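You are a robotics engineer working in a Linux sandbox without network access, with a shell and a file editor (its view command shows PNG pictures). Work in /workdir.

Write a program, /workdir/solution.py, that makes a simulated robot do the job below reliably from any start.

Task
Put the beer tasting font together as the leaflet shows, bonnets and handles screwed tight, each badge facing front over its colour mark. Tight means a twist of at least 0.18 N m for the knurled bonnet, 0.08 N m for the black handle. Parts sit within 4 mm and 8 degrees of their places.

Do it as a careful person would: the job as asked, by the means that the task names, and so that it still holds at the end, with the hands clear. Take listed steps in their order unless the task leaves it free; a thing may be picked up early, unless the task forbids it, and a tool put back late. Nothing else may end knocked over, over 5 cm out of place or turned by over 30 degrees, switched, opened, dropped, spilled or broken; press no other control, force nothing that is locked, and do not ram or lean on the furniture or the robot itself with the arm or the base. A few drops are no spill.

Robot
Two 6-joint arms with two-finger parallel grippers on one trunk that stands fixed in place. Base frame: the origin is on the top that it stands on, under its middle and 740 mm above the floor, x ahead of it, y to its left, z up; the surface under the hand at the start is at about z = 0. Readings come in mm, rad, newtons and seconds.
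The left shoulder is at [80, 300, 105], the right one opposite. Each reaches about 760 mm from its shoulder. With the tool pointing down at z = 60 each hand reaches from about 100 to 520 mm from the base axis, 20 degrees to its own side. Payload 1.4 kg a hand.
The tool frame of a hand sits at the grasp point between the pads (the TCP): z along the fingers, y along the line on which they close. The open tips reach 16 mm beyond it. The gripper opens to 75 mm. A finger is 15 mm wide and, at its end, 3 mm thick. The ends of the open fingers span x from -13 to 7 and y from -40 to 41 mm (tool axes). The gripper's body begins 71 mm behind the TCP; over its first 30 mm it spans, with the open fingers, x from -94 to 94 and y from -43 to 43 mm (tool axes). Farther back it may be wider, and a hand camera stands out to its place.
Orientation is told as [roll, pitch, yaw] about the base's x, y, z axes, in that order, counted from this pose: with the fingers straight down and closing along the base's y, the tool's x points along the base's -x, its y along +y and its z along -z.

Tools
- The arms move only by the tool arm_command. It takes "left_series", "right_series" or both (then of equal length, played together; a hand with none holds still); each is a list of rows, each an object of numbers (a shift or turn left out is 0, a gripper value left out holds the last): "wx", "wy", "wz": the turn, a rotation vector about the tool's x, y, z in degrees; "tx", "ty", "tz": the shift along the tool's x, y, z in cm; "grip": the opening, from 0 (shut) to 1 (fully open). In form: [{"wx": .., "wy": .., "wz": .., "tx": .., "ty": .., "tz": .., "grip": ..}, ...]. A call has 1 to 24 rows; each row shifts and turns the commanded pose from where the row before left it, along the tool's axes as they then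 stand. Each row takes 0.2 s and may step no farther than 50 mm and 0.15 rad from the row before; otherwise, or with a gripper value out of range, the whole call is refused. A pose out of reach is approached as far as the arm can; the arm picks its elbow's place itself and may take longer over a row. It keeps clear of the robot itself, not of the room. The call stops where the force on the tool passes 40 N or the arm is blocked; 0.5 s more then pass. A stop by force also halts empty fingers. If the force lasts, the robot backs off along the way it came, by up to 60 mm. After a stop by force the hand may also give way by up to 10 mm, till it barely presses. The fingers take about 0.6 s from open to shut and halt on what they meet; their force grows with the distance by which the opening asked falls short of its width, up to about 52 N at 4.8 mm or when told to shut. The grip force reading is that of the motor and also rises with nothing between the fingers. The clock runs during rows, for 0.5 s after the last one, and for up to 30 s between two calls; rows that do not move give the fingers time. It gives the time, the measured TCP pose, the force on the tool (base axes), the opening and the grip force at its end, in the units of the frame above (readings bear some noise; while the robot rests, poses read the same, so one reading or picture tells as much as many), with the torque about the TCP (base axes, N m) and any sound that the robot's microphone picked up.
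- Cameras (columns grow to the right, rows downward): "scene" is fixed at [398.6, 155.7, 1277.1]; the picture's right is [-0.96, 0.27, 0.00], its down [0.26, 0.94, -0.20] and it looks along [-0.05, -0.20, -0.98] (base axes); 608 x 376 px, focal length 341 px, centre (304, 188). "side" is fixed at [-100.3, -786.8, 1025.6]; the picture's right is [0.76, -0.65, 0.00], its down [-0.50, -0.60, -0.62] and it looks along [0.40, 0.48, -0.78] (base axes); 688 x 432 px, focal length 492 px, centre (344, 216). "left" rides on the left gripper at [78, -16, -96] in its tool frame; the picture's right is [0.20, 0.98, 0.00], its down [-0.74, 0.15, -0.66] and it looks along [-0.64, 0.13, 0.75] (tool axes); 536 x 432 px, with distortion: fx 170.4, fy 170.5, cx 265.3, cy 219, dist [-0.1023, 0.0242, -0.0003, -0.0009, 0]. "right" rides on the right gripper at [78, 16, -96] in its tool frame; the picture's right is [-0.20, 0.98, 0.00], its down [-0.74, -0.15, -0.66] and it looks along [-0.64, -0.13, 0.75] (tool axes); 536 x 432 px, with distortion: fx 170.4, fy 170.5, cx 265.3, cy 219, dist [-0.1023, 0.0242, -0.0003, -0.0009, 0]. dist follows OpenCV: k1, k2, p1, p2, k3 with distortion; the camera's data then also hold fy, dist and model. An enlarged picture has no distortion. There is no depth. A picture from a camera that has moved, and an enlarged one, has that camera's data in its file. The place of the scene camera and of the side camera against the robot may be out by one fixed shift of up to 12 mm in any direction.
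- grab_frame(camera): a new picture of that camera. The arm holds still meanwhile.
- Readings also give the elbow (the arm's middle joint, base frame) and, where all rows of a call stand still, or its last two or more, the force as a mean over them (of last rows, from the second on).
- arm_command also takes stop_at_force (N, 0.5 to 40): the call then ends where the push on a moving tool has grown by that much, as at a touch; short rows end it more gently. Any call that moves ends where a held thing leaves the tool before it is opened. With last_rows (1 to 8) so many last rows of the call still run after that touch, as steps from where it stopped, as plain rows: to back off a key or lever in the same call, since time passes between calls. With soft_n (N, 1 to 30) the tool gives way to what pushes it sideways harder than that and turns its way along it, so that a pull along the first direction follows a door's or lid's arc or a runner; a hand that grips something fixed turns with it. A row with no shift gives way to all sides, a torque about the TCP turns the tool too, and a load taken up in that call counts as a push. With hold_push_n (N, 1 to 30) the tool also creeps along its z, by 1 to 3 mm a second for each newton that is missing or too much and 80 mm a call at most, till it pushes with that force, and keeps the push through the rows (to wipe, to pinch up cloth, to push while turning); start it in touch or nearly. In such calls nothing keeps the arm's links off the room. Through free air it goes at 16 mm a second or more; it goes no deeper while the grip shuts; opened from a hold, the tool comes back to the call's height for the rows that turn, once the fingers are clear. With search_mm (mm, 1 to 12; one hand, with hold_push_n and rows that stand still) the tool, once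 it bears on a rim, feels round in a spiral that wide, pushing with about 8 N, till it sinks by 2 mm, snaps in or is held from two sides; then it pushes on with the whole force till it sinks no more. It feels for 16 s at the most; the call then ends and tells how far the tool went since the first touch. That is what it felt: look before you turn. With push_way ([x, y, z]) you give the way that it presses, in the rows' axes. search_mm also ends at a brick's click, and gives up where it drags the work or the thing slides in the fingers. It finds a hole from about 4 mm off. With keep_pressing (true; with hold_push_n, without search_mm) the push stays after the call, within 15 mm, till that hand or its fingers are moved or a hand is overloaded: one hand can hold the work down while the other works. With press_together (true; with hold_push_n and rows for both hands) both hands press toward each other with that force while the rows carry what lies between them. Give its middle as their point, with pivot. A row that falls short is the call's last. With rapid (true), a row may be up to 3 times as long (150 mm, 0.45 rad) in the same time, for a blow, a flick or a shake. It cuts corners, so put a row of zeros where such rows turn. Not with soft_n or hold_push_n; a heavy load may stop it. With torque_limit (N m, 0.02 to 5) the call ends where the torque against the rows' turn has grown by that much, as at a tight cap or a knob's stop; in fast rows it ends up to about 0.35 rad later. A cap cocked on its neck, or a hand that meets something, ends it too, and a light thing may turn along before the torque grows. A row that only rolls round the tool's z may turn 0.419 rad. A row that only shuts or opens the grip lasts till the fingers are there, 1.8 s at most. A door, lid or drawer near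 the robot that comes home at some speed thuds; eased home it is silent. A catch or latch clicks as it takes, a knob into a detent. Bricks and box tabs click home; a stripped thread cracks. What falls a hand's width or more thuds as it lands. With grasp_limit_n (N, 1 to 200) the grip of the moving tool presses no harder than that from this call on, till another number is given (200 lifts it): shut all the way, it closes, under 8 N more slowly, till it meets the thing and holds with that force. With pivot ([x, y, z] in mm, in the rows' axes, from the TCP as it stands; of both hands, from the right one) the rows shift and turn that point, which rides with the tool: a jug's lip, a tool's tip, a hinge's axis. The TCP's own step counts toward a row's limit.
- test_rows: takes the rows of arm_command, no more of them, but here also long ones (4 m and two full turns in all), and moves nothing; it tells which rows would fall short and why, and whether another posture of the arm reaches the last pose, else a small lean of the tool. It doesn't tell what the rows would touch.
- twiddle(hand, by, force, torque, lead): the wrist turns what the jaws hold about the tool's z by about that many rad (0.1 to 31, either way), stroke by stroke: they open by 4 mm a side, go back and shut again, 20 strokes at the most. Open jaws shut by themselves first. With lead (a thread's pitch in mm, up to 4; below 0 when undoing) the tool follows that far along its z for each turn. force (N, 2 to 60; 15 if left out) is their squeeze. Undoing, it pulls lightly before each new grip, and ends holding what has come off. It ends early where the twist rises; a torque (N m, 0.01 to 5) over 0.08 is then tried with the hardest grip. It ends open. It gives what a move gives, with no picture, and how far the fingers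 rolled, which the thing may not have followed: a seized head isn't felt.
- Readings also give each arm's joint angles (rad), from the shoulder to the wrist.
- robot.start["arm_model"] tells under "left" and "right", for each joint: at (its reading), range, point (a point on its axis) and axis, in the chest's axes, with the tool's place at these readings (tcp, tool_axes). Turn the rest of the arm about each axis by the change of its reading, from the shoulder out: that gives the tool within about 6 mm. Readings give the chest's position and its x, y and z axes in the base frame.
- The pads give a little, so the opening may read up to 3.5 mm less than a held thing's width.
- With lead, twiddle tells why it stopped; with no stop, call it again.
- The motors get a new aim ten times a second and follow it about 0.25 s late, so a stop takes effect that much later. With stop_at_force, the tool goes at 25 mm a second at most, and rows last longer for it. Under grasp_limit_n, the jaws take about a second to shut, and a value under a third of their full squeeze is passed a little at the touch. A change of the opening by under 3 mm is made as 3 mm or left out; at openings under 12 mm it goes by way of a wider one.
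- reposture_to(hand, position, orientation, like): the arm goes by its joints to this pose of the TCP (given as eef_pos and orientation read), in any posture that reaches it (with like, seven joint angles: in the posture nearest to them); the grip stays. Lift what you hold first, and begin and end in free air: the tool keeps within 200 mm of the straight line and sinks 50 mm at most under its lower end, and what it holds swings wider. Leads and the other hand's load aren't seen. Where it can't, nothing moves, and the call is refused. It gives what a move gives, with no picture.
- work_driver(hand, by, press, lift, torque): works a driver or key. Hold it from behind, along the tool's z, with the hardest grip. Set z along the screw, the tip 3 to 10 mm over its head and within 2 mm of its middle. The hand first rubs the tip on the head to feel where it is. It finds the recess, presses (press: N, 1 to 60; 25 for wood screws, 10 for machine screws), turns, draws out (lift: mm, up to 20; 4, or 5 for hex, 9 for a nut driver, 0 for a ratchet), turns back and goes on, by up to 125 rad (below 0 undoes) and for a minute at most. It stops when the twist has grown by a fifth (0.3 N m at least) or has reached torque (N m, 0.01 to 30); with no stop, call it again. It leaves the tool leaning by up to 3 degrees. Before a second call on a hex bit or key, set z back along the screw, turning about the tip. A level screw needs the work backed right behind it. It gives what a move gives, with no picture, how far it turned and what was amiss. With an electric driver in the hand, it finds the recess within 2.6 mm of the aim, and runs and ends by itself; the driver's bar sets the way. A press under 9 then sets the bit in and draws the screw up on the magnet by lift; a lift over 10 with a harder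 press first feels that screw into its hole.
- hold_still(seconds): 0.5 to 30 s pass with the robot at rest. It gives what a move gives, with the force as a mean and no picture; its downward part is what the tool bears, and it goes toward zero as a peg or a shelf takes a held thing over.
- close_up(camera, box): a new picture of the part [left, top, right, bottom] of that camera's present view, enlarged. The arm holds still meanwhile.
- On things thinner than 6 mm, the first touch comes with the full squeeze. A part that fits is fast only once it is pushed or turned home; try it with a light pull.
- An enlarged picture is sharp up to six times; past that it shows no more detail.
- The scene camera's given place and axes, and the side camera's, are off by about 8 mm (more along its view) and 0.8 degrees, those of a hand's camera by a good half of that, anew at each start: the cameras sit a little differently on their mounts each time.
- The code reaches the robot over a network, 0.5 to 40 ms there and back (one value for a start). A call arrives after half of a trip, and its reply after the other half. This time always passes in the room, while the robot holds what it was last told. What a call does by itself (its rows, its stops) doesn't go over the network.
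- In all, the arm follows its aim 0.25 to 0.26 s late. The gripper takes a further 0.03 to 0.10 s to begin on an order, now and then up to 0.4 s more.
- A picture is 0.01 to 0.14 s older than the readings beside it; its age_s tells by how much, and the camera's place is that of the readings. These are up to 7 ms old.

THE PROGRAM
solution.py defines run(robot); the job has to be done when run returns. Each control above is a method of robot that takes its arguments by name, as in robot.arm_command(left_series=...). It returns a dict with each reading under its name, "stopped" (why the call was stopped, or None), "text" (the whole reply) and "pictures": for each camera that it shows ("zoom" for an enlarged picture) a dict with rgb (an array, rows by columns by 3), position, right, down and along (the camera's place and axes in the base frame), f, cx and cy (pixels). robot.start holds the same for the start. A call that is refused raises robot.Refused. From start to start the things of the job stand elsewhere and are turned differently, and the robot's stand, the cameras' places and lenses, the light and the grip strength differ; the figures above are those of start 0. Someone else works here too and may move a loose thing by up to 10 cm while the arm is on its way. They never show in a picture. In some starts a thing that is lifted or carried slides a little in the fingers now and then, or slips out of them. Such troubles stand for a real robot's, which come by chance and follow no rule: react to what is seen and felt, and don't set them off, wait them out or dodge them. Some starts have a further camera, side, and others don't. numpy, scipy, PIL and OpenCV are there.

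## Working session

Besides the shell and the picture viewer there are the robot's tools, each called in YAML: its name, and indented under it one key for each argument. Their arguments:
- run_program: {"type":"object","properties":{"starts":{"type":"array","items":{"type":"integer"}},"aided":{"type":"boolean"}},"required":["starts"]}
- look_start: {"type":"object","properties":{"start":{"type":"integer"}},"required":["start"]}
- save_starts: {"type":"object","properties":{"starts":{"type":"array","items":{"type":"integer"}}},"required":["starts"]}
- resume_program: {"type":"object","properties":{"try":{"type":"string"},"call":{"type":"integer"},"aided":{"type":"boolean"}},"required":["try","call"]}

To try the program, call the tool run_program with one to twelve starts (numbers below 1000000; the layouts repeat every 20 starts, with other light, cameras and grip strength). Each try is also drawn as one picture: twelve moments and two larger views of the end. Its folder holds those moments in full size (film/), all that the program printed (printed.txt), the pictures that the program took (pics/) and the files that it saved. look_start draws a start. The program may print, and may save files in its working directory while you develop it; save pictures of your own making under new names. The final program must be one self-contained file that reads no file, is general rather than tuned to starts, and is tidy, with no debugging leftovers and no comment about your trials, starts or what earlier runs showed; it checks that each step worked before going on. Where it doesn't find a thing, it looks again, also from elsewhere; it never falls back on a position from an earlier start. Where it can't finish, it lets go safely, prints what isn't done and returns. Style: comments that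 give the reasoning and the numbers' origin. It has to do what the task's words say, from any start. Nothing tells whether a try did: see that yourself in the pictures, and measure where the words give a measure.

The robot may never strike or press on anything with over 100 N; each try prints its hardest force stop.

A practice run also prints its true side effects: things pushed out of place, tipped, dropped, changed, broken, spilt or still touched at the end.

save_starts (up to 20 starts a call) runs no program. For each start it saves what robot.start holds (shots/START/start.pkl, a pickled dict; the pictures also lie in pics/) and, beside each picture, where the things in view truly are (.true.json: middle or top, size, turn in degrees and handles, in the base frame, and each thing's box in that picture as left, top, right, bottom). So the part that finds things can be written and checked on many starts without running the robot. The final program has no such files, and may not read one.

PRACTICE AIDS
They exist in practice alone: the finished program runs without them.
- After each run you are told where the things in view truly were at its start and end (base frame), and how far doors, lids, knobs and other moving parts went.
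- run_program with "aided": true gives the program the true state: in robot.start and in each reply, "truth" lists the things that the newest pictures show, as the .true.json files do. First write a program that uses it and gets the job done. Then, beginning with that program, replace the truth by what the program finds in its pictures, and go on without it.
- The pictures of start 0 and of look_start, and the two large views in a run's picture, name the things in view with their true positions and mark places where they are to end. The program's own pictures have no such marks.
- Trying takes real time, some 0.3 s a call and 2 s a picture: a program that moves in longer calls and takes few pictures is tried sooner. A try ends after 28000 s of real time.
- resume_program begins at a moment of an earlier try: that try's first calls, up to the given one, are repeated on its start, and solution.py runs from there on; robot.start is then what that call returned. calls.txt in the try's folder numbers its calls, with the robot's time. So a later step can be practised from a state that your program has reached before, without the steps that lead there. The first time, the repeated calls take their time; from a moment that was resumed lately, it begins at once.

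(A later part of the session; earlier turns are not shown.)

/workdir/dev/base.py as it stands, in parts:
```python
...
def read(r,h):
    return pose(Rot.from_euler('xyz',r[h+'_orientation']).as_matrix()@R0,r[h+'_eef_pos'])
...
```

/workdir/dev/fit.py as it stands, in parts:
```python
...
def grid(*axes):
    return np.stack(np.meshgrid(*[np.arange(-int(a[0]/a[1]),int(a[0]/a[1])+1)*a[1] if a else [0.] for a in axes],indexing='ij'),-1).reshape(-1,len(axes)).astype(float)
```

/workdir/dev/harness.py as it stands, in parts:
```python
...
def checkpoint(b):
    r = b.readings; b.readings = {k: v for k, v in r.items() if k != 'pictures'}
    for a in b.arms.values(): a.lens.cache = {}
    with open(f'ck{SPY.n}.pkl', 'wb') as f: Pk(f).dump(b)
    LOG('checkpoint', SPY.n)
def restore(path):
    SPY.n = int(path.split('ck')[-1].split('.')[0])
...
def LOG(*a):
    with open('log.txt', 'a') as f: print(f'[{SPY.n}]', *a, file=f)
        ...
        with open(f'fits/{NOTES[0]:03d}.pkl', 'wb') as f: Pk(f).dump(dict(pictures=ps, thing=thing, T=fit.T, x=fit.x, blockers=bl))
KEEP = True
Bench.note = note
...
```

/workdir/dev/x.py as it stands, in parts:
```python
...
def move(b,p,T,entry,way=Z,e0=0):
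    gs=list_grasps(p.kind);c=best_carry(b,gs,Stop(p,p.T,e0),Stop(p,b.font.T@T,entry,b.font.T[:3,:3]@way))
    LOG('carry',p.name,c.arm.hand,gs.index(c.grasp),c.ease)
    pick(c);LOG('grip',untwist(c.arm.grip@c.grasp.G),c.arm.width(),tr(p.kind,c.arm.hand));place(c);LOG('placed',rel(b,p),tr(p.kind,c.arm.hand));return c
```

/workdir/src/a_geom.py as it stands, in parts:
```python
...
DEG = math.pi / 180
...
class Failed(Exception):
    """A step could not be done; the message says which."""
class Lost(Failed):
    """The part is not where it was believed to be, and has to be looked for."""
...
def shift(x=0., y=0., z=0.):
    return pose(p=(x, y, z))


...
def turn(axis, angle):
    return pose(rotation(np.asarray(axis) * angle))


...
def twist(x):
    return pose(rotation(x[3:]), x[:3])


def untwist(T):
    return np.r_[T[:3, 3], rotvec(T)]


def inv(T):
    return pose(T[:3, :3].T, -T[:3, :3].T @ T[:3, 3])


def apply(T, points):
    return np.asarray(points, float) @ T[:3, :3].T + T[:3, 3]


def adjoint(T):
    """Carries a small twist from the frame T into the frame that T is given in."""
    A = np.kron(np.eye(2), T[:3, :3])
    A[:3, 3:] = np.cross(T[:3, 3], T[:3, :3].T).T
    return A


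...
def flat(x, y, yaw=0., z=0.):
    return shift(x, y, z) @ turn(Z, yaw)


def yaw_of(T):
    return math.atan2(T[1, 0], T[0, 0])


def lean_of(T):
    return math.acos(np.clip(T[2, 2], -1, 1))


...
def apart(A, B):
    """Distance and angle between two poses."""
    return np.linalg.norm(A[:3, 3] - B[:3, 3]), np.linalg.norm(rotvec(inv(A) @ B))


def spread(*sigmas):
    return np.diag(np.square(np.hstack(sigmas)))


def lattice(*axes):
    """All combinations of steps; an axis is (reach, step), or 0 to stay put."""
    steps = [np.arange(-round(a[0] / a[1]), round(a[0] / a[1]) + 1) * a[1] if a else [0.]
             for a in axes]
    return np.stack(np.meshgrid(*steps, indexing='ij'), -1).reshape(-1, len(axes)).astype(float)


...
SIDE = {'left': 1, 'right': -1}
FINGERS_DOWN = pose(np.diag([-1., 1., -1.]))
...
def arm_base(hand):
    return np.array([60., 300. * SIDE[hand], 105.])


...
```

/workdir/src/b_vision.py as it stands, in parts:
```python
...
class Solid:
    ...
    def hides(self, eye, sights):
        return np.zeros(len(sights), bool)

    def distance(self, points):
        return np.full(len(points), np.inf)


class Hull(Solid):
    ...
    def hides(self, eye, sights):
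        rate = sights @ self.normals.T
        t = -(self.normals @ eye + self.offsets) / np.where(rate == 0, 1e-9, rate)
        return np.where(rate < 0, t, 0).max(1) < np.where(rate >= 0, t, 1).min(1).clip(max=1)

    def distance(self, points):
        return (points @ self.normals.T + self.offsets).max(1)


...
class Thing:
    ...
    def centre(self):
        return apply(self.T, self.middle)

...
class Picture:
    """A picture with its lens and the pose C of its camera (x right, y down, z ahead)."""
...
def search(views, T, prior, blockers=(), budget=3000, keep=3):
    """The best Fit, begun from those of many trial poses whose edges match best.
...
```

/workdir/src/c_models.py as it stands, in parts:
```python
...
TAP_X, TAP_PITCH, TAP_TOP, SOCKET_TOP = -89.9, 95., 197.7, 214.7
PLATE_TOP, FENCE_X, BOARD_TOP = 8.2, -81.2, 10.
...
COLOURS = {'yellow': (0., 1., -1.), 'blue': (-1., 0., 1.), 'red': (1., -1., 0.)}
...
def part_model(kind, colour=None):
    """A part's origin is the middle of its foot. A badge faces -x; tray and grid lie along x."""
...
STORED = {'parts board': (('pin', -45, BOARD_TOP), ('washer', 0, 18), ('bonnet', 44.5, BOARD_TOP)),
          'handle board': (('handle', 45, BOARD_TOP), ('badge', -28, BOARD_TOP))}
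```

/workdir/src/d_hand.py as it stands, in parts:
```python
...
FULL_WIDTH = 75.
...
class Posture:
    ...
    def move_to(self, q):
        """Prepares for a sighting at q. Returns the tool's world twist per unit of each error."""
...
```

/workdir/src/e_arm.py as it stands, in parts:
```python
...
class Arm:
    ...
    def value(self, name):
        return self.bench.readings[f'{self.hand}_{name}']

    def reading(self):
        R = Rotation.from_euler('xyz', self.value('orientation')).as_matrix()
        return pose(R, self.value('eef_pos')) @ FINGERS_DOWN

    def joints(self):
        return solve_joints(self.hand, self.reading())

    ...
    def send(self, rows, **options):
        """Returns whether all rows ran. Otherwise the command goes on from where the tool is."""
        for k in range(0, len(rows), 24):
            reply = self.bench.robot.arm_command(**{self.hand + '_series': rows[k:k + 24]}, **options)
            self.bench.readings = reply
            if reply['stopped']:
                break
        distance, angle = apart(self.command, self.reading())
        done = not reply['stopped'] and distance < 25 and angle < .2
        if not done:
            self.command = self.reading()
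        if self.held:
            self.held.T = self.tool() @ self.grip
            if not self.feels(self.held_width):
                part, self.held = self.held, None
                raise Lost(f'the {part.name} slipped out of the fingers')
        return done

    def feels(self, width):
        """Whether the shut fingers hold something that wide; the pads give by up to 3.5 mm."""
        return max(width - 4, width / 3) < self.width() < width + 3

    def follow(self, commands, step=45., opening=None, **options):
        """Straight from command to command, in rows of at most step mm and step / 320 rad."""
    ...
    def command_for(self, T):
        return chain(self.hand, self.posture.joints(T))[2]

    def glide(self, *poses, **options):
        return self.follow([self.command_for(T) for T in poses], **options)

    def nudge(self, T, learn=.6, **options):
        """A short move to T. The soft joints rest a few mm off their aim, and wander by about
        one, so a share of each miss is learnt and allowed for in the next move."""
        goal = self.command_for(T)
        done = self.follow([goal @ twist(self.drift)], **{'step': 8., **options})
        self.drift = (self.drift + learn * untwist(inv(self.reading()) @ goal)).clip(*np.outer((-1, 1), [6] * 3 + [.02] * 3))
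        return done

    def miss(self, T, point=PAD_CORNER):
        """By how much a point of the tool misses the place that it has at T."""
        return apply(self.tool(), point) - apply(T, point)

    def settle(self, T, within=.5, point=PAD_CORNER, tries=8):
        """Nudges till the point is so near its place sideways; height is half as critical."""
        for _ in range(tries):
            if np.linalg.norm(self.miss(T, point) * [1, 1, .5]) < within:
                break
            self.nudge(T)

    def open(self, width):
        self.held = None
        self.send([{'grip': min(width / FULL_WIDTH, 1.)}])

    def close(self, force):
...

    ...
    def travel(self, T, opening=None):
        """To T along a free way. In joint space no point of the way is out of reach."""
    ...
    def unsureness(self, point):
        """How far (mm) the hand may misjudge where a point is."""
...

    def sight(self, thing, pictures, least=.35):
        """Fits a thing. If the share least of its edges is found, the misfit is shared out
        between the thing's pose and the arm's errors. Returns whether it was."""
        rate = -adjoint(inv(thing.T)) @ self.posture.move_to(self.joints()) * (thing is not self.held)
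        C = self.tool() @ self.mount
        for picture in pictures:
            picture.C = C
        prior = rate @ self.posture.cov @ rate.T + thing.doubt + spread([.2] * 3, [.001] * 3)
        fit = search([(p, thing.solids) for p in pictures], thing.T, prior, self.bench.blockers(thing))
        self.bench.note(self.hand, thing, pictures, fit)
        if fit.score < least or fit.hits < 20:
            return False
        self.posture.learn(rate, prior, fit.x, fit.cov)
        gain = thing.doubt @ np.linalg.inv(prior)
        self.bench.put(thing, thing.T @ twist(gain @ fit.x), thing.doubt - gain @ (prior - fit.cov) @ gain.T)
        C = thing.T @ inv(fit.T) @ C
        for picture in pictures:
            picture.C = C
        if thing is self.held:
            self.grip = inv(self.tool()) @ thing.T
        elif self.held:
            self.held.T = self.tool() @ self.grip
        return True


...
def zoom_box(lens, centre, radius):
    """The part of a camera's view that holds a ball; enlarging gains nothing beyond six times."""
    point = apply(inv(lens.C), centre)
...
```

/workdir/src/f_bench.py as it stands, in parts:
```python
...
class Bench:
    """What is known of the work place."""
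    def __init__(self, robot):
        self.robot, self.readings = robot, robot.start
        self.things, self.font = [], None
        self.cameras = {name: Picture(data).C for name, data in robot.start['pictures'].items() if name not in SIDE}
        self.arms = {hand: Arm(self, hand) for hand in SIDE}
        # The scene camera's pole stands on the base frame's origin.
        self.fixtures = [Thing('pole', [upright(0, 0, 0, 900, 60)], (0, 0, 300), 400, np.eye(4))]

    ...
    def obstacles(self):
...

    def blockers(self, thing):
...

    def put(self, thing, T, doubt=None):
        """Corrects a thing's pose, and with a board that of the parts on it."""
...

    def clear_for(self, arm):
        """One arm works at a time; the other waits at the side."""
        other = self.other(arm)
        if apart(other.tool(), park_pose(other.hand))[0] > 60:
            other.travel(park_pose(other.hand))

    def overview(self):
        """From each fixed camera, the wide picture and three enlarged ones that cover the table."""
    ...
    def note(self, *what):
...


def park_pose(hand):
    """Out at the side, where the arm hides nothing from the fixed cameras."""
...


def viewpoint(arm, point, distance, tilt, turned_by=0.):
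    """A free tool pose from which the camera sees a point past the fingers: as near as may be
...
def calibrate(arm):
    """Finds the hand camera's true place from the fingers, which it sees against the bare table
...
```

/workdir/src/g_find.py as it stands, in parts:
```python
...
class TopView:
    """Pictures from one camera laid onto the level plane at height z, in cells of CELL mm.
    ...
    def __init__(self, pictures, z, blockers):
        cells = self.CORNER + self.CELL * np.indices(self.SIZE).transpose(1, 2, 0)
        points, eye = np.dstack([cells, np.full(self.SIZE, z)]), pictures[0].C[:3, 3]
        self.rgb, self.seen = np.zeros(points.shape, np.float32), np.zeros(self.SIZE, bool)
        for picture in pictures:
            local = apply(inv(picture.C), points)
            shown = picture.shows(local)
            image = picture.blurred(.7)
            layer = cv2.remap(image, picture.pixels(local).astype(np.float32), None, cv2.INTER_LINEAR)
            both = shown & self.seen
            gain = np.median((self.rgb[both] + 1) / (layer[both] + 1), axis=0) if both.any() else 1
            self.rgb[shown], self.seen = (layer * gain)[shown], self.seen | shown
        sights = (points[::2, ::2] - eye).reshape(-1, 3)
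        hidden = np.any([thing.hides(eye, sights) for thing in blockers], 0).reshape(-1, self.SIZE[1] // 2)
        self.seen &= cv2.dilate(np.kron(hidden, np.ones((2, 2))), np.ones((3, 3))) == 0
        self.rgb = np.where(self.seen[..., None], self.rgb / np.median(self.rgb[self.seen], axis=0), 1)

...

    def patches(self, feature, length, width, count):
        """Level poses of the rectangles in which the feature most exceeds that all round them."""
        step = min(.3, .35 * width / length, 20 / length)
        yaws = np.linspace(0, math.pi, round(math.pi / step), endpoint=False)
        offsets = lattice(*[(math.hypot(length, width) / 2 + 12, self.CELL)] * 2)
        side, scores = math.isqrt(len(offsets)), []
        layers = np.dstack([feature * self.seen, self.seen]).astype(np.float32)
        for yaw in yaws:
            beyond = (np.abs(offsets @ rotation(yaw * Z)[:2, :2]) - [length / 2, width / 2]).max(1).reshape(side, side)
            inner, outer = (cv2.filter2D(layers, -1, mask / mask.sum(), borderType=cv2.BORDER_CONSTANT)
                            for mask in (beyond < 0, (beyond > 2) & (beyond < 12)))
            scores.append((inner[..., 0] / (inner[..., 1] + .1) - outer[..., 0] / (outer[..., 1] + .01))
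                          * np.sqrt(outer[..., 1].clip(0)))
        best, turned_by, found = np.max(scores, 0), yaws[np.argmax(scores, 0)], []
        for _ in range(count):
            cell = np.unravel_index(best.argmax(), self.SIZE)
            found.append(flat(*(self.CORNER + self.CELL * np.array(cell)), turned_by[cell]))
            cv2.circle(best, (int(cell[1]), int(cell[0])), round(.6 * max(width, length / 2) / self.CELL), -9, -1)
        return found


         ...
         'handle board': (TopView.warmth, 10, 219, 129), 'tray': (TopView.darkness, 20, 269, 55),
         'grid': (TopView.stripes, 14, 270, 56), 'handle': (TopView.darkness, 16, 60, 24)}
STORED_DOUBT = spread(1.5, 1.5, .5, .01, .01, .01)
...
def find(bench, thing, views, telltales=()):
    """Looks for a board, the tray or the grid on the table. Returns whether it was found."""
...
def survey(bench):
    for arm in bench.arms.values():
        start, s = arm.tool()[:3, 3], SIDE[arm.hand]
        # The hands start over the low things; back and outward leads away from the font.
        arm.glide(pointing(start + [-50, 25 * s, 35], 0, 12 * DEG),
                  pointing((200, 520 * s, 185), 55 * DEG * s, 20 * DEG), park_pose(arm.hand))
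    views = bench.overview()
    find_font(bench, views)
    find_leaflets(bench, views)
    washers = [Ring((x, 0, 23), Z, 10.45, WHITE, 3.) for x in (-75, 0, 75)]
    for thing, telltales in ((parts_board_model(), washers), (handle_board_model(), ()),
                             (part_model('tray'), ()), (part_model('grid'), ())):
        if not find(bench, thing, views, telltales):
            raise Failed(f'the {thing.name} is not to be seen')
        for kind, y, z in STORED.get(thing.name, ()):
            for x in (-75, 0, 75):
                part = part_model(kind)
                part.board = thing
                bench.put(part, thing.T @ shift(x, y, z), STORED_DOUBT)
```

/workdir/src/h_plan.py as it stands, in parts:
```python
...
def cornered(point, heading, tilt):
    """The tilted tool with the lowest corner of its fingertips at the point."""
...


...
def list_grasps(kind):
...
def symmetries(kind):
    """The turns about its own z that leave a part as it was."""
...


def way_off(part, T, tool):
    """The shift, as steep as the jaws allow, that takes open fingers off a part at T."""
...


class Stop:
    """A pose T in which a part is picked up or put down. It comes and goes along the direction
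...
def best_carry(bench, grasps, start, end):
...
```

View /tmp/a.png

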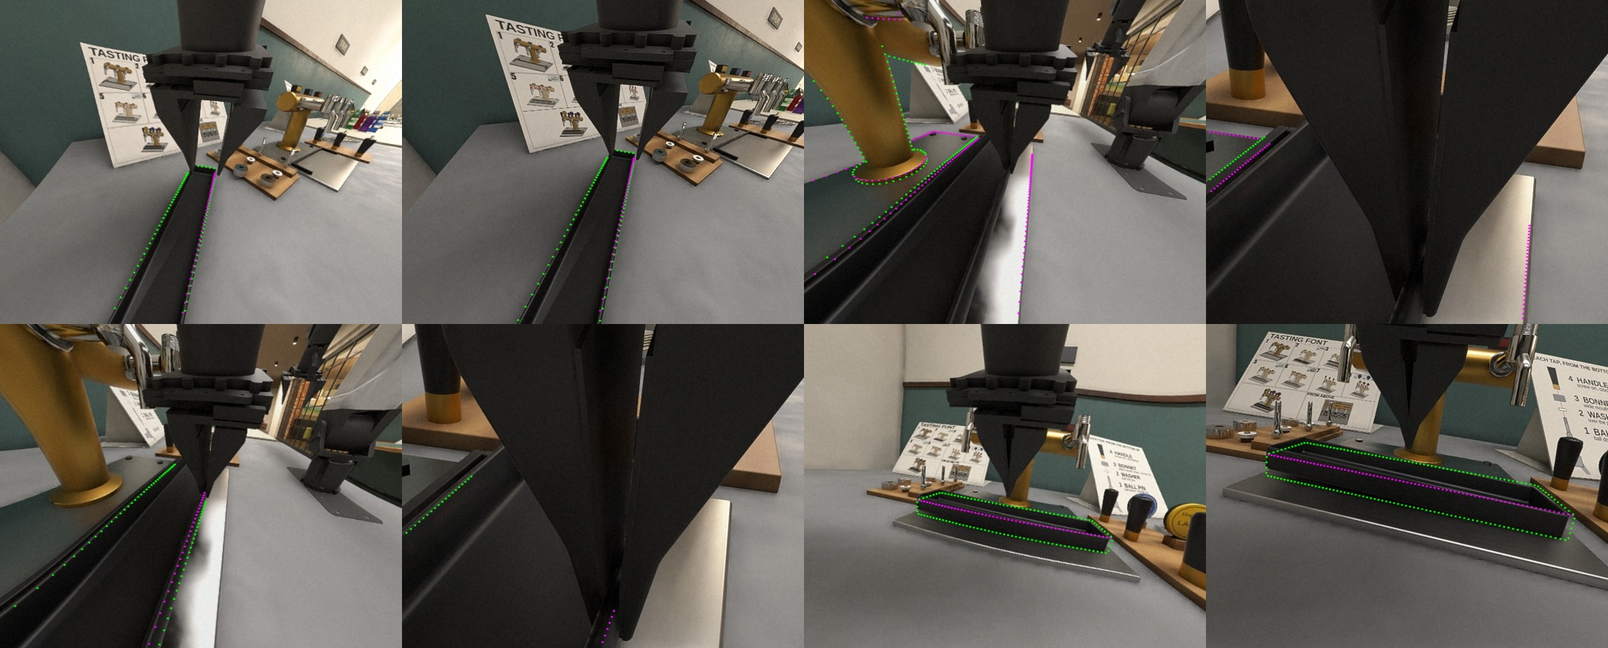

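```bash
cd /workdir; python - <<'E'
def sub(path,a,b,n=1):
    s=open(path).read(); assert a in s,(path,a); open(path,'w').write(s.replace(a,b,n))
# ---- arm
sub('src/e_arm.py','''    def nudge(self, T, learn=.6, **options):
        """A short move to T. The soft joints rest a few mm off their aim, and wander by about
        one, so a share of each miss is learnt and allowed for in the next move."""
        goal = self.command_for(T)
        done = self.follow([goal @ twist(self.drift)], **{'step': 8., **options})
        self.drift = (self.drift + learn * untwist(inv(self.reading()) @ goal)).clip(*np.outer((-1, 1), [6] * 3 + [.02] * 3))
        return done
''','''    def nudge(self, *poses, learn=.6, step=8., **options):
        """A short, exact move. The soft joints rest a few mm off their aim, and wander by about
        one, so a share of each miss is learnt and allowed for in the next move."""
        goals = [self.command_for(T) for T in poses]
        done = self.follow([goal @ twist(self.drift) for goal in goals], step, **options)
        most = np.repeat((7, .02), 3)
        self.drift = (self.drift + learn * untwist(inv(self.reading()) @ goals[-1])).clip(-most, most)
        return done
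''')
sub('src/e_arm.py','''        gain = thing.doubt @ np.linalg.inv(prior)
        self.bench.put(thing, thing.T @ twist(gain @ fit.x), thing.doubt - gain @ (prior - fit.cov) @ gain.T)
''','''        self.bench.correct(thing, prior, fit)
''')
sub('src/e_arm.py','''        if thing is self.held:
            self.grip = inv(self.tool()) @ thing.T
        elif self.held:
''','''        if self.held:
''')
sub('src/e_arm.py','''        rate = -adjoint(inv(thing.T)) @ self.posture.move_to(self.joints()) * (thing is not self.held)
        C = self.tool() @ self.mount
        for picture in pictures:
            picture.C = C
        prior = rate @ self.posture.cov @ rate.T + thing.doubt + spread([.2] * 3, [.001] * 3)
        fit = search([(p, thing.solids) for p in pictures], thing.T, prior, self.bench.blockers(thing))
        self.bench.note''','''        fit, rate, prior = self.match(thing, pictures)
        C = pictures[0].C
        self.bench.note''')
sub('src/e_arm.py','''    def sight(self''','''    def match(self, thing, pictures, **effort):
        """Fits a thing in this hand's pictures. Also returns how the fit's twist goes with the
        arm's errors, and its covariance beforehand."""
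        rate = -adjoint(inv(thing.T)) @ self.posture.move_to(self.joints()) * (thing is not self.held)
        C = self.tool() @ self.mount
        for picture in pictures:
            picture.C = C
        prior = rate @ self.posture.cov @ rate.T + thing.doubt + spread([.2] * 3, [.001] * 3)
        views = [(picture, thing.solids) for picture in pictures]
        return search(views, thing.T, prior, self.bench.blockers(thing), **effort), rate, prior

    def sight(self''')
# ---- bench
sub('src/f_bench.py','''    def clear_for(''','''    def correct(self, thing, prior, fit):
        """Gives the thing that share of a fit's twist which its own doubt has in the prior."""
        gain = thing.doubt @ np.linalg.inv(prior)
        self.put(thing, thing.T @ twist(gain @ fit.x), thing.doubt - gain @ (prior - fit.cov) @ gain.T)
        for arm in self.arms.values():
            if arm.held is thing:
                arm.grip = inv(arm.tool()) @ thing.T

    def forget(self, part):
        part.board = None
        if part in self.things:
            self.things.remove(part)

    def watch(self, part):
        """Fits a part near the font from the fixed cameras, each set right by the font first."""
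        for name, C in self.cameras.items():
            box = zoom_box(Picture(self.robot.start['pictures'][name], C), part.centre(), 175)
            picture = Picture(self.robot.close_up(camera=name, box=box)['pictures']['zoom'], C)
            fit = search([(picture, self.font.solids)], self.font.T, spread([1.] * 3, [.001] * 3), self.blockers(self.font))
            self.note(name, self.font, [picture], fit)
            picture.C = self.font.T @ inv(fit.T) @ C
            prior = part.doubt + spread([.7] * 3, [.003] * 3)
            fit = search([(picture, part.solids)], part.T, prior, self.blockers(part))
            self.note(name, part, [picture], fit)
            if fit.score > .4 and fit.hits > 30:
                self.correct(part, prior, fit)

    def clear_for(''')
sub('src/f_bench.py','''    def clear_for(self, arm):
        """One arm works at a time; the other waits at the side."""
        other = self.other(arm)
        if apart(other.tool(), park_pose(other.hand))[0] > 60:
            other.travel(park_pose(other.hand))
''','''    def clear_for(self, arm=None):
        """One arm works at a time; the other waits at the side."""
        for other in self.arms.values():
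            if other is not arm and apart(other.tool(), park_pose(other.hand))[0] > 60:
                other.travel(park_pose(other.hand))
''')
sub('src/f_bench.py',"self.things, self.font = [], None","self.things, self.font, self.earlier = [], None, {}")
# ---- finder
sub('src/g_find.py','''    def patches(''','''    def oddness(self, size):
        """How far each colour is from the usual one within size mm."""
        image = np.uint8((np.log(self.rgb + .15) * 60 + 140).clip(0, 255))
        usual = cv2.medianBlur(image, 2 * round(size / self.CELL) + 1)
        return (np.linalg.norm(image - usual.astype(float), axis=2) / 60).clip(max=1.2)

    def change(self, earlier):
        return np.linalg.norm(np.log((self.rgb + .15) / (earlier.rgb + .15)), axis=2) + ~earlier.seen

    def only_near(self, point, reach):
        cells = self.CORNER + self.CELL * np.indices(self.SIZE).transpose(1, 2, 0)
        self.seen &= np.linalg.norm(cells - point[:2], axis=2) < reach

    def patches(''')
sub('src/g_find.py',"hidden = np.any([thing.hides(eye, sights) for thing in blockers], 0).reshape(-1, self.SIZE[1] // 2)","hidden = np.any([thing.hides(eye, sights) for thing in blockers], 0).reshape(-1, self.SIZE[1] // 2)")
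s=open('src/g_find.py').read()
s=s.replace("""'grid': (TopView.stripes, 14, 270, 56), 'handle': (TopView.darkness, 16, 60, 24)}""","""'grid': (TopView.stripes, 14, 270, 56)}""")
s=s.replace("""    views = bench.overview()
    find_font""","""    views = bench.earlier = bench.overview()
    find_font""")
open('src/g_find.py','w').write(s)
E
cat > src/g_hunt.py <<'E'


# ======================================================================== looking for lost parts

# Length and width of the patch that a small part makes from above.
PATCHES = {'pin': (55, 10), 'washer': (19, 19), 'bonnet': (28, 26), 'handle': (60, 24), 'badge': (52, 50)}
# A part that has fallen over rests on two rings, given by their heights along it and their radii.
RINGS = {'pin': ((20, 7), (64.5, 3.9)), 'bonnet': ((0, 15.6), (16, 15.6)),
         'handle': ((0, 9.2), (64.5, 13.25)), 'badge': ((0, 3.5), (70, 3.5))}


def ground(bench, point):
    """The height of what a part would lie on there: table, board, plate, tray or grid."""
    heights = np.arange(44.5, 0, -1)
    line = np.column_stack([np.tile(point[:2], (len(heights), 1)), heights])
    inside = np.any([thing.distance(line) < 0 for thing in bench.things if thing.radius > 100], 0)
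    return heights[inside.argmax()] + .5 if inside.any() else 0.


def lying(bench, part, point, yaw):
    """The pose of a part that lies with its middle over the point and its top toward yaw."""
    way, ((z0, r0), (z1, r1)) = np.array([math.cos(yaw), math.sin(yaw), 0]), RINGS[part.kind]
    h0, h1 = (ground(bench, point + (z - part.height / 2) * way) + r for z, r in RINGS[part.kind])
    slope = math.asin(np.clip((h1 - h0) / (z1 - z0), -.6, .6))
    middle = max(h0 + (part.height / 2 - z0) * math.sin(slope), ground(bench, point) + (r0 + r1) / 2)
    return flat(*point[:2], yaw, middle) @ turn(Y, math.pi / 2 - slope) @ shift(z=-part.height / 2)


def resting_poses(bench, part, point, count):
    """The ways in which a part can rest at a point, with count directions where that matters."""
    yaws, standing = np.arange(count) * 2 * math.pi / count, flat(*point[:2], 0, ground(bench, point))
    if part.kind in ('tray', 'grid'):
        return [standing @ turn(Z, yaw / 2) for yaw in yaws]
    poses = [lying(bench, part, point, yaw) for yaw in yaws if part.kind in RINGS]
    if part.kind == 'badge':
        return poses + [T @ turn(Z, math.pi) for T in poses]
    return [standing] + poses


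def stored_places(bench, kind):
    """The empty places for such a part on its board."""
    places = [board.T @ shift(x, y, z) for board in bench.things
              for stored, y, z in STORED.get(board.name, ()) if stored == kind for x in (-75, 0, 75)]
    return [T for T in places if all(math.dist(t.T[:3, 3], T[:3, 3]) > 15 for t in bench.things if t.kind)]


def resting_doubt(part, T, slide):
    """Doubt about a pose that rests on something, tipping and turning about the part's middle."""
    upright_and_round = abs(T[2, 2]) > .9 and part.kind != 'badge'
    carried = adjoint(inv(T) @ shift(*apply(T, part.middle)))
    tip, spin = (.03, .001) if upright_and_round else (.05, .14)
    return carried @ spread(slide, slide, 1.5, tip, tip, spin) @ carried.T


def sight_marks(arm, point, pictures):
    """Sights the board or font that is nearest to the point, which sets the arm right there."""
    marks = [t for t in arm.bench.things if t is arm.bench.font or t.name in STORED]
    mark = min(marks, key=lambda t: t.distance(point[None])[0])
    return mark.distance(point[None])[0] > 130 or arm.sight(mark, pictures)


def go_and_see(bench, point, distance, tilt, turned_by=0., rather=None):
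    """Brings a hand's camera to a view of the point. Returns the arm, or None if neither can."""
    for arm in sorted(bench.arms.values(), key=lambda a: math.dist(point, arm_base(a.hand)) - 150 * (a is rather)):
        bench.clear_for(arm)
        T = viewpoint(arm, point, distance, tilt, turned_by)
        if T is not None:
            arm.travel(T, FULL_WIDTH)
            return arm
    return None


def identify(arm, part, point):
    """Tries all the ways in which the part could rest on the sight line through the point."""
    bench = arm.bench
    pictures = arm.pictures((point, part.radius + 35), wide=False)
    eye, trials = pictures[0].C[:3, 3], []
    poses = resting_poses(bench, part, point, 16)
    if part.kind == 'bonnet':
        poses.append(poses[0] @ shift(z=part.height) @ turn(X, math.pi))
    poses = [shift(*(eye - point)[:2] * (apply(T, part.middle)[2] - point[2]) / (eye - point)[2]) @ T for T in poses]
    for part.T in poses + [T for T in stored_places(bench, part.kind) if math.dist(T[:2, 3], point[:2]) < 50]:
        part.doubt = resting_doubt(part, part.T, 6)
        fit = arm.match(part, pictures, budget=1000, keep=2)[0]
        trials.append((fit.score * math.sqrt(fit.hits), part.T @ twist(fit.x)))
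    part.T = max(trials, key=lambda trial: trial[0])[1]
    if abs(part.T[2, 2]) < .8 and part.kind in RINGS and part.kind != 'badge':
        part.T = shift(*part.T[:3, 3]) @ turn(Z, math.atan2(part.T[1, 2], part.T[0, 2])) @ turn(Y, lean_of(part.T))
    part.doubt = resting_doubt(part, part.T, 3)
    return arm.sight(part, pictures, .5)


def scan(bench, part, point, reach, tilt=10 * DEG):
    """Looks for a small part within reach of the point, with a hand's camera."""
    arm = go_and_see(bench, point, 200, tilt)
    if arm is None:
        return False
    pictures = arm.pictures((point, reach + 40))
    sight_marks(arm, point, pictures)
    view = TopView(pictures, max(ground(bench, point), BOARD_TOP) + 2, bench.blockers(part))
    feature = view.oddness(PATCHES[part.kind][1] + 25)
    view.only_near(point, reach + 50)
    spots = [np.r_[T[:2, 3], max(ground(bench, point), BOARD_TOP) + 2] for T in view.patches(feature, *PATCHES[part.kind], 4)]
    return any(identify(arm, part, spot) for spot in spots)


def hunt(bench, part):
    """Finds a lost part: round where it was, where the fixed cameras see something odd that
    has changed, and at last by sweeping the table and the corners under the font."""
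    last = part.centre() * [1, 1, 0] + BOARD_TOP * Z
    bench.forget(part)
    if part.kind in PATCHES and scan(bench, part, last, 100):
        return
    bench.clear_for()
    views, earlier = bench.overview(), bench.earlier
    if part.kind not in PATCHES:
        if find(bench, part, views):
            return
    else:
        for name, pictures in views.items():
            view = TopView(pictures, BOARD_TOP + 2, bench.blockers(part))
            feature = view.oddness(PATCHES[part.kind][1] + 25)
            if name in earlier:
                feature = np.minimum(feature, view.change(TopView(earlier[name], BOARD_TOP + 2, bench.fixtures)))
            for T in view.patches(feature, *PATCHES[part.kind], 3):
                if scan(bench, part, T[:3, 3] + BOARD_TOP * Z, 30):
                    return
        spots = [np.array([x, y, BOARD_TOP]) for x in (200, 370, 540) for y in range(-680, 681, 170)]
        for spot in sorted(spots, key=lambda spot: math.dist(spot, last))[:12]:
            if scan(bench, part, spot, 110, 30 * DEG):
                return
    raise Failed(f'the {part.name} is nowhere to be seen')


def colours_at(pictures, points):
    """Which of the three colours is at which of three points."""
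    chromas = []
    for picture, point in zip(pictures, points):
        pixels = picture.pixels(apply(inv(picture.C), point)).round().astype(int).clip(0, picture.size - 1)
        rgb = np.median(picture.rgb[pixels[:, 1], pixels[:, 0]], axis=0)
        chromas.append(rgb / (rgb.sum() + 20))
    return max(itertools.permutations(COLOURS), key=lambda names: sum(c @ COLOURS[n] for c, n in zip(chromas, names)))


def read_marks(bench):
    """Each hand looks at the font from two sides, to learn its arm's errors. Returns the
    colours of the marks, from the left."""
    font, colours = bench.font, None
    for arm in bench.arms.values():
        bench.clear_for(arm)
        calibrate(arm)
        for tilt, turned_by in ((55 * DEG, 0.), (40 * DEG, .6 * SIDE[arm.hand])):
            T = viewpoint(arm, apply(font.T, (-70, 0, 150)), 260, tilt, turned_by)
            if T is not None:
                arm.travel(T, FULL_WIDTH)
                pictures = arm.pictures((font.centre() + 40 * Z, 180))
                if arm.sight(font, pictures) and not colours:
                    patch = np.c_[np.zeros(15), lattice((6, 3), (2, 2))]
                    marks = [apply(font.T, patch + (-7.75, y, 206.3)) for y in (TAP_PITCH, 0, -TAP_PITCH)]
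                    colours = colours_at(pictures[1:] * 3, marks)
    if not colours:
        raise Failed('the colour marks are not to be seen')
    return colours


def check_boards(bench):
    """Looks at the parts on each board, reads the badges' colours, and finds what has strayed."""
    missing = []
    for board in [thing for thing in bench.things if thing.name in STORED]:
        arm = go_and_see(bench, board.centre(), 230, 25 * DEG)
        if arm is None or not arm.sight(board, arm.pictures((board.centre(), 140))):
            raise Failed(f'the {board.name} is not to be seen from near')
        for kind, y, z in STORED[board.name]:
            row = [part for part in bench.things if part.board is board and part.kind == kind]
            pictures = [arm.pictures((part.centre(), part.radius + 25), wide=False)[0] for part in row]
            if kind == 'badge':
                # The top of the face, which the badge in front does not hide.
                patch = np.c_[np.full(15, -3.4), lattice((8, 4), (2, 2)) + (0, 65)]
                for part, colour in zip(row, colours_at(pictures, [apply(part.T, patch) for part in row])):
                    part.solids, part.colour, part.name = part_model(kind, colour).solids, colour, f'{colour} badge'
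            missing += [part for part, picture in zip(row, pictures) if not arm.sight(part, [picture], .45)]
    for part in missing:
        bench.forget(part)
    return missing
E
cat > src/i_skills.py <<'E'


# ======================================================================== picking and placing

def look_at_part(arm, part, least=.35):
    unsure = math.sqrt(np.trace(part.doubt[:3, :3]) + arm.unsureness(part.centre()) ** 2)
    pictures = arm.pictures((part.centre(), max(part.radius, 25) + 2 * unsure + 8))
    if part.kind in PATCHES or part.centre()[2] > 12:
        sight_marks(arm, part.centre(), pictures)
    return arm.sight(part, pictures, least)


def raised(arm, T, width, ignore, most):
    """T, raised by as much of most as the arm can do in comfort."""
    for lift in np.linspace(most, 0, 4):
        if lift == 0 or arm.ease([shift(z=lift) @ T], width, ignore) > .1:
            return shift(z=lift) @ T


def reach_for(arm, part, grasp, least=.35):
    """Brings the open fingers round a part, looking anew from afar, from near and from there:
    someone may move it at the last moment."""
    def tool():
        return part.T @ grasp.G

    def look():
        if not look_at_part(arm, part, least):
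            raise Lost(f'the {part.name} is not where it was')

    arm.bench.clear_for(arm)
    off = way_off(part, part.T, tool())
    arm.travel(raised(arm, off @ tool(), grasp.opening, part, 60), grasp.opening)
    look()
    if arm.ease([tool(), off @ tool()], grasp.opening, part) < -.25:
        raise Failed(f'the {part.name} cannot be taken this way')
    arm.nudge(off @ tool(), step=25)
    look()
    arm.settle(off @ tool(), 2.5)
    arm.nudge(tool(), step=10)
    try:
        look()
    except Lost:
        arm.glide(off @ tool(), step=15)
        raise
    arm.settle(tool(), .8, tries=4)


def let_go(arm, part, opening):
    arm.open(opening)
    arm.nudge(way_off(part, part.T, arm.tool()) @ arm.tool(), learn=0, step=10)


def grip_doubt(part, grip, slide, swing):
    """The pads fix a part but for sliding and swinging between them; a disc held by its
    rim can also roll."""
    sideways = swing / 2 if part.kind == 'badge' else .008
    carried = adjoint(inv(grip) @ shift(z=8))
    return carried @ spread(slide, .3, slide, sideways, swing, .015) @ carried.T


def respin(part, T):
    """Describes a part by T, another of the poses in which it looks the same."""
    carried = adjoint(inv(T) @ part.T)
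    part.T, part.doubt = T, carried @ part.doubt @ carried.T


def pick(carry):
    arm, grasp, part = carry.arm, carry.grasp, carry.start.part
    respin(part, carry.start_T)
    reach_for(arm, part, grasp)
    arm.close(grasp.force)
    if not arm.feels(grasp.width):
        let_go(arm, part, grasp.opening)
        raise Lost(f'the fingers missed the {part.name}')
    # Shutting has centred the part between the pads and squared it with them.
    arm.grip = twist(untwist(inv(arm.tool()) @ part.T @ grasp.G) * [1, 0, 1, 0, 1, 0]) @ inv(grasp.G)
    arm.held, arm.held_width, part.board = part, grasp.width, None
    arm.follow([shift(z=carry.start.entry + 10) @ arm.command], step=8)
    arm.glide(raised(arm, arm.tool(), grasp.width, part, 60), step=25)
    look_in_hand(arm, arm.pictures((part.centre(), part.radius + 15), wide=part.kind not in PATCHES))


def look_in_hand(arm, pictures):
    """Finds how the part sits in the fingers, in which it may have slid at any time."""
    for slide, swing, least in ((1.5, .04, .45), (4, .15, .35)):
        arm.held.doubt = grip_doubt(arm.held, arm.grip, slide, swing)
        if arm.sight(arm.held, pictures, least):
            return True
    return False


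def place(carry):
    """Brings the held part to its stop, lowers it till it sits, and lets go."""
    arm, stop, part, bench = carry.arm, carry.end, carry.end.part, carry.arm.bench
    long = part.kind not in PATCHES

    def tool(height):
        return shift(*stop.way * height) @ carry.end_T @ inv(arm.grip)

    def height_now():
        return (part.T[:3, 3] - carry.end_T[:3, 3]) @ stop.way

    over, spot = stop.entry + 6, carry.end_T[:3, 3] + stop.way * stop.entry
    arm.travel(tool(over + 40) if long else raised(arm, tool(over), arm.held_width, part, 24))
    for _ in range(2):
        pictures = arm.pictures((spot, 150 if long else 65))
        sight_marks(arm, spot, pictures)
        look_in_hand(arm, pictures)
        if long:
            # The fingers hide the far end of a long part, so its own camera cannot tell where
            # along its length it is held.
            part.doubt[0, 0] += 25
            bench.watch(part)
        arm.nudge(tool(over))
        arm.settle(tool(over), .7, arm.grip[:3, 3], tries=5)
        LOG('over', part.T[:3, 3] - carry.end_T[:3, 3])
    for height in np.linspace(over, -2, math.ceil((over + 2) / 9) + 1)[1:]:
        arm.nudge(tool(height), learn=0, step=4)
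        LOG('down', height, part.T[:3, 3] - carry.end_T[:3, 3], arm.value('force'))
        # Left behind by its aim, the part stands on a rim: it is rubbed round in widening rings.
        rings = [2., 3.5, 5.]
        while height_now() > max(height, 0) + 3.5 and rings:
            ring = [shift(rings[0] * math.cos(a), rings[0] * math.sin(a)) for a in np.arange(8) * 45 * DEG]
            arm.follow([S @ arm.command for S in ring + [np.eye(4)]])
            LOG('wiggle', rings[0], part.T[:3, 3] - carry.end_T[:3, 3], arm.value('force'))
            rings.pop(0)
        if height_now() > max(height, 0) + 3.5:
            arm.nudge(tool(over), learn=0)
            raise Failed(f'the {part.name} does not go in')
    if part.kind == 'tray':
        # An end that has come down on a rail slides off it, whichever it is.
        arm.follow([shift(*way * 7 * carry.end_T[:3, 0]) @ arm.command for way in (1, -1, 0)], step=4)
    let_go(arm, part, carry.grasp.opening)


def push_home(bench, part, height):
    """Pushes tray or grid toward the fence, with shut fingertips at the middle of its front."""
    def tip(x, heading, tilt, lift=0.):
        ahead = 13 * math.cos(tilt) * math.cos(heading) + 3.4 * abs(math.sin(heading))
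        return bench.font.T @ cornered((x - ahead, 0, height + lift), heading, tilt)

    front, home = apply(inv(bench.font.T), part.centre())[0] - 28, FENCE_X - 55.5
    options = [(arm.ease([tip(front - 10, h, t), tip(front - 10, h, t, 30), tip(home, h, t)], 0, part) - .2 * abs(h), arm, h, t)
               for arm in bench.arms.values() for h in np.arange(-60, 61, 15) * DEG for t in (38 * DEG, 42 * DEG, 46 * DEG)]
    ease, arm, h, t = max(options, key=lambda option: option[0])
    bench.clear_for(arm)
    arm.travel(tip(front - 12, h, t, 50), 0)
    arm.sight(bench.font, arm.pictures((part.centre(), 150)))
    arm.nudge(tip(front - 10, h, t, 12))
    arm.nudge(tip(front - 10, h, t))
    arm.nudge(tip(home + 3, h, t), learn=0, step=4)
    arm.glide(tip(home - 15, h, t, 5), tip(home - 25, h, t, 50), step=15)


# ======================================================================== screwing

# How far the part sinks in its three turns (mm), and the twist at which turning stops (N m).
# The twists are well over the 0.18 and 0.08 asked for, as the wrist reads them only to 0.1.
THREADS = {'bonnet': (4., .32), 'handle': (3., .22)}
STROKE_STEP = 8 * DEG


def best_stroke(bench, part):
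    """The arm, the grasp and the headings, falling, for the longest free stroke round a part."""
    options, headings = [], np.arange(16, -17, -1) * STROKE_STEP
    for arm, grasp in itertools.product(bench.arms.values(), list_grasps(part.kind)):
        if grasp.cost < .4:
            tools = [flat(*part.T[:2, 3], heading, part.T[2, 3]) @ grasp.G for heading in headings]
            eases = [arm.ease([T, shift(z=-4) @ T], grasp.opening, part) for T in tools]
            for first in range(len(tools)):
                if eases[first] > 0 and arm.ease([way_off(part, part.T, tools[first]) @ tools[first]], grasp.opening, part) > 0:
                    options += [((last - first) * math.sqrt(min(eases[first:last + 1])) / (1 + grasp.cost), arm, grasp, headings[first:last + 1])
                                for last in range(first + 3, min(first + 13, len(tools))) if min(eases[first:last + 1]) > 0]
    if not options:
        raise Failed(f'no arm can turn the {part.name}')
    return max(options, key=lambda option: option[0])[1:]


def screw(bench, part, seat):
    """Screws a part that rests on its thread down to seat, stroke by stroke, till two strokes
    running are stopped by the twist."""
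    drop, torque = THREADS[part.kind]
    arm, grasp, headings = best_stroke(bench, part)
    LOG('stroke', arm.hand, headings[[0, -1]] / DEG, lean_of(grasp.G @ FINGERS_DOWN) / DEG)
    turned, stops = 0., 0

    def rest(heading):
        return flat(*seat[:2, 3], heading, seat[2, 3] + drop * max(1 - turned / (6 * math.pi), 0))

    bench.put(part, rest(headings[0]), spread(.3, .3, 1.5, .005, .005, .001))
    reach_for(arm, part, grasp, least=0)
    while stops < 2 and turned < 10 * math.pi:
        arm.close(38)
        if not arm.feels(grasp.width):
            let_go(arm, part, grasp.opening)
            raise Lost(f'the {part.name} is not on its tap')
        before = arm.tool()
        # A push of some newtons, from aiming 2 mm low, starts the thread.
        free = arm.nudge(*[shift(z=-2) @ rest(h) @ grasp.G for h in headings[1:]], learn=0, step=49, torque_limit=torque)
        stroke = yaw_of(before @ inv(arm.tool()))
        turned, stops = turned + stroke, 0 if free else stops + 1
        LOG('turn', round(stroke / DEG), round(turned / DEG), free, arm.value('wrist_torque'), arm.value('force'), arm.miss(rest(headings[0] - stroke) @ grasp.G))
        arm.open(grasp.opening)
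        part.T = rest(headings[0])
        if stops < 2:
            back = [h for h in headings[::-1] if h > headings[0] - stroke + STROKE_STEP / 2] or headings[:1]
            arm.nudge(*[rest(h) @ grasp.G for h in back], learn=.3, step=49)
            arm.settle(part.T @ grasp.G, 2, tries=2)
    let_go(arm, part, grasp.opening)
    return stops == 2
E
cat > src/j_job.py <<'E'


# ======================================================================== the job

# For each kind: the height of its foot when the job is done, when it is let go, and when it
# first meets something on the way down (mm over the table), measured on the assembled font.
HEIGHTS = {'pin': (172, 172, 198), 'washer': (198, 202, 238), 'bonnet': (191, 195, 238),
           'handle': (224.5, 227.5, 238), 'badge': (199, 199, 215)}
TRAY_X = FENCE_X - 28


def relays(bench, part):
    """Stops at which a part may be put down to be gripped anew."""
    stops = [Stop(part, T, 16) for T in stored_places(bench, part.kind)]
    front, spots = apply(bench.font.T, (-240, -30, 0)), []
    others = [thing for thing in bench.obstacles() if thing is not part]
    for spot in sorted(np.c_[lattice((120, 30), (420, 30)) + (290, -50), np.full(9 * 29, 15)], key=lambda p: math.dist(p, front)):
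        if (len(spots) < 4 and all(math.dist(spot, other) > 110 for other in spots)
                and all(thing.distance(spot[None])[0] > part.radius + 15 for thing in others)):
            spots.append(spot)
    return stops + [Stop(part, T, 4) for spot in spots for T in resting_poses(bench, part, spot, 8)
                    if not (part.kind == 'pin' and T[2, 2] > .9)]


def next_carry(bench, goal):
    """The carry to the goal, or else the first of two or three that lead there."""
    part, grasps = goal.part, list_grasps(goal.part.kind)
    start = Stop(part, part.T, 16)
    direct = best_carry(bench, grasps, start, goal)
    if direct:
        return direct
    stops = relays(bench, part)
    firsts = [carry for carry in (best_carry(bench, grasps, start, stop) for stop in stops) if carry]
    lasts = {stop: best_carry(bench, grasps, stop, goal) for stop in stops}
    twos = [carry for carry in firsts if lasts[carry.end]]
    if twos:
        return max(twos, key=lambda carry: min(carry.merit, lasts[carry.end].merit))
    for carry in sorted(firsts, key=lambda carry: -carry.merit):
        if any(lasts[stop] and best_carry(bench, grasps, carry.end, stop) for stop in stops):
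            return carry
    raise Failed(f'no arm can bring the {part.name} to its place')


def confirm(bench, arm, part, T, doubt):
    """Looks whether a part is near T, from where the arm is and then from two other sides."""
    for turned_by in (None, -.5, .5):
        bench.put(part, T, doubt)
        if turned_by is not None:
            arm = go_and_see(bench, part.centre(), 220 if part.radius > 100 else 150, 45 * DEG, turned_by, arm)
        if arm and look_at_part(arm, part):
            LOG('confirm', part.name, untwist(inv(T) @ part.T) * ([1] * 3 + [1 / DEG] * 3))
            return
    raise Lost(f'the {part.name} is not where it was put')


def sits(part, T):
    """Within three quarters of the 4 mm and 8 degrees allowed."""
    middle = np.linalg.norm(part.centre() - apply(T, part.middle))
    return middle < 3 and min(apart(part.T, T @ S)[1] for S in symmetries(part.kind)) < 10 * DEG


def bring(bench, goal, done):
    """Carries a part to the goal, come what may, till done(arm) says that it sits there."""
    part, trouble = goal.part, None
    for _ in range(10):
        arm = None
        try:
            if part not in bench.things:
                hunt(bench, part)
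            carry = next_carry(bench, goal)
            arm = carry.arm
            LOG('carry', part.name, arm.hand, 'final' if carry.end is goal else carry.end.T[:3, 3], round(carry.ease, 2), untwist(carry.grasp.G).round(1))
            pick(carry)
            for again in (True, True, False):
                try:
                    place(carry)
                    break
                except Failed:
                    if not (arm.held and again):
                        raise
            if carry.end is not goal:
                confirm(bench, arm, part, carry.end_T, resting_doubt(part, carry.end_T, 4))
            elif done(arm):
                return
        except Failed as failure:
            trouble = failure
            LOG('TROUBLE', failure)
            if arm and arm.held:
                raise
            if isinstance(failure, Lost):
                bench.forget(part)
    raise Failed(f'the {part.name} is not in its place: {trouble}')


def fit_tray(bench, tray):
    """The hand would hit the spouts over the tray's place. So the tray is set down with only
    its back 19 mm between the rails, and pushed in from there."""
    outside, home = (bench.font.T @ flat(x, 0, math.pi / 2, PLATE_TOP) for x in (-141.5, TRAY_X))
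    doubt = spread(2.5, 2.5, 2, .01, .015, .015)

    def done(arm):
        confirm(bench, go_and_see(bench, tray.centre(), 220, 40 * DEG, 0., arm), tray, outside, doubt)
        if tray.centre()[2] > PLATE_TOP + 13.5:
            return False
        push_home(bench, tray, PLATE_TOP + 5)
        confirm(bench, go_and_see(bench, tray.centre(), 220, 40 * DEG, 0., arm), tray, home, doubt)
        return sits(tray, home)

    bring(bench, Stop(tray, outside, 10), done)
    bench.put(tray, home)


def fit_grid(bench, grid):
    """To pass under the spouts, the grid is held leaning by 45 degrees. Its front edge is set on
    the tray's rim; let go, it tips down, and its chamfered feet centre it."""
    hinge = shift(TRAY_X - 27.8, 0, PLATE_TOP + 22.5)
    leaning, home = (bench.font.T @ hinge @ turn(Y, -lean) @ flat(27.8, 0, math.pi / 2, -6.2) for lean in (45 * DEG, 0))

    def done(arm):
        confirm(bench, go_and_see(bench, apply(home, grid.middle), 220, 40 * DEG, 0., arm), grid, home, spread(3, 3, 2, .04, .01, .02))
        return sits(grid, home)

    bring(bench, Stop(grid, leaning, 10, leaning[:3, 2]), done)


def goal_of(bench, part, y):
    _, let_go_at, met_at = HEIGHTS[part.kind]
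    return Stop(part, bench.font.T @ shift(0 if part.kind == 'badge' else TAP_X, y, let_go_at), met_at - let_go_at)


def fit_part(bench, part, y):
    goal = goal_of(bench, part, y)
    seat = shift(z=HEIGHTS[part.kind][0] - goal.T[2, 3]) @ goal.T
    rests = seat if part.kind == 'washer' else goal.T

    def done(arm):
        confirm(bench, arm, part, rests, spread(.8, .8, 2.5, .02, .02, .02))
        return sits(part, rests)

    bring(bench, goal, done)
    bench.put(part, rests)
    checkpoint(bench)


def run(robot):
    bench = Bench(robot)
    survey(bench)
    colours = read_marks(bench)
    parts = [thing for thing in bench.things if thing.kind]
    bench.parts, bench.colours = parts, colours
    missing = check_boards(bench)
    LOG(colours, [p.name for p in parts if p.colour], 'missing', [p.name for p in missing])
    checkpoint(bench)
    rest(bench)


def rest(bench):
    parts, colours = bench.parts, bench.colours
    earlier, bench.earlier = bench.earlier, {}
    for part in parts:
        if part not in bench.things:
            hunt(bench, part)
            LOG('found', part.name, part.centre(), part.T[:3, 2])
    bench.earlier = earlier
    of = lambda kind: [p for p in parts if p.kind == kind]
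    done = bench.__dict__.setdefault('done', set())
    if 'tray' not in done:
        fit_tray(bench, of('tray')[0]); done.add('tray'); checkpoint(bench)
    if 'grid' not in done:
        fit_grid(bench, of('grid')[0]); done.add('grid'); checkpoint(bench)
    for kind in ('pin', 'washer', 'bonnet', 'handle'):
        for part, y in zip(of(kind), (-95, 0, 95) if kind != 'handle' else (95, 0, -95)):
            if (kind, y) not in done:
                done.add((kind, y))
                fit_part(bench, part, y)
            if kind in THREADS and (kind, y, 1) not in done:
                LOG('screwed', screw(bench, part, bench.font.T @ shift(TAP_X, y, HEIGHTS[kind][0])))
                done.add((kind, y, 1)); checkpoint(bench)
    for part in of('badge'):
        if part.colour not in done:
            done.add(part.colour)
            fit_part(bench, part, (95, 0, -95)[colours.index(part.colour)])
    bench.clear_for()
E
python - <<'E'
s=open('/workdir/dev/harness.py').read()
s=s.replace("    for a in b.arms.values(): a.lens.cache = {}\n","    for a in b.arms.values(): a.lens.cache = {}\n    for ps in b.earlier.values():\n        for p in ps: p.cache = {}\n")
s=s.replace("KEEP = True","KEEP = True")
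open('/workdir/dev/harness.py','w').write(s)
E
./mk; df -h /workdir | tail -1; du -sh runs
```

```text
/dev/vda        252G  2.7G   79G   4% /
1.1G	runs
```

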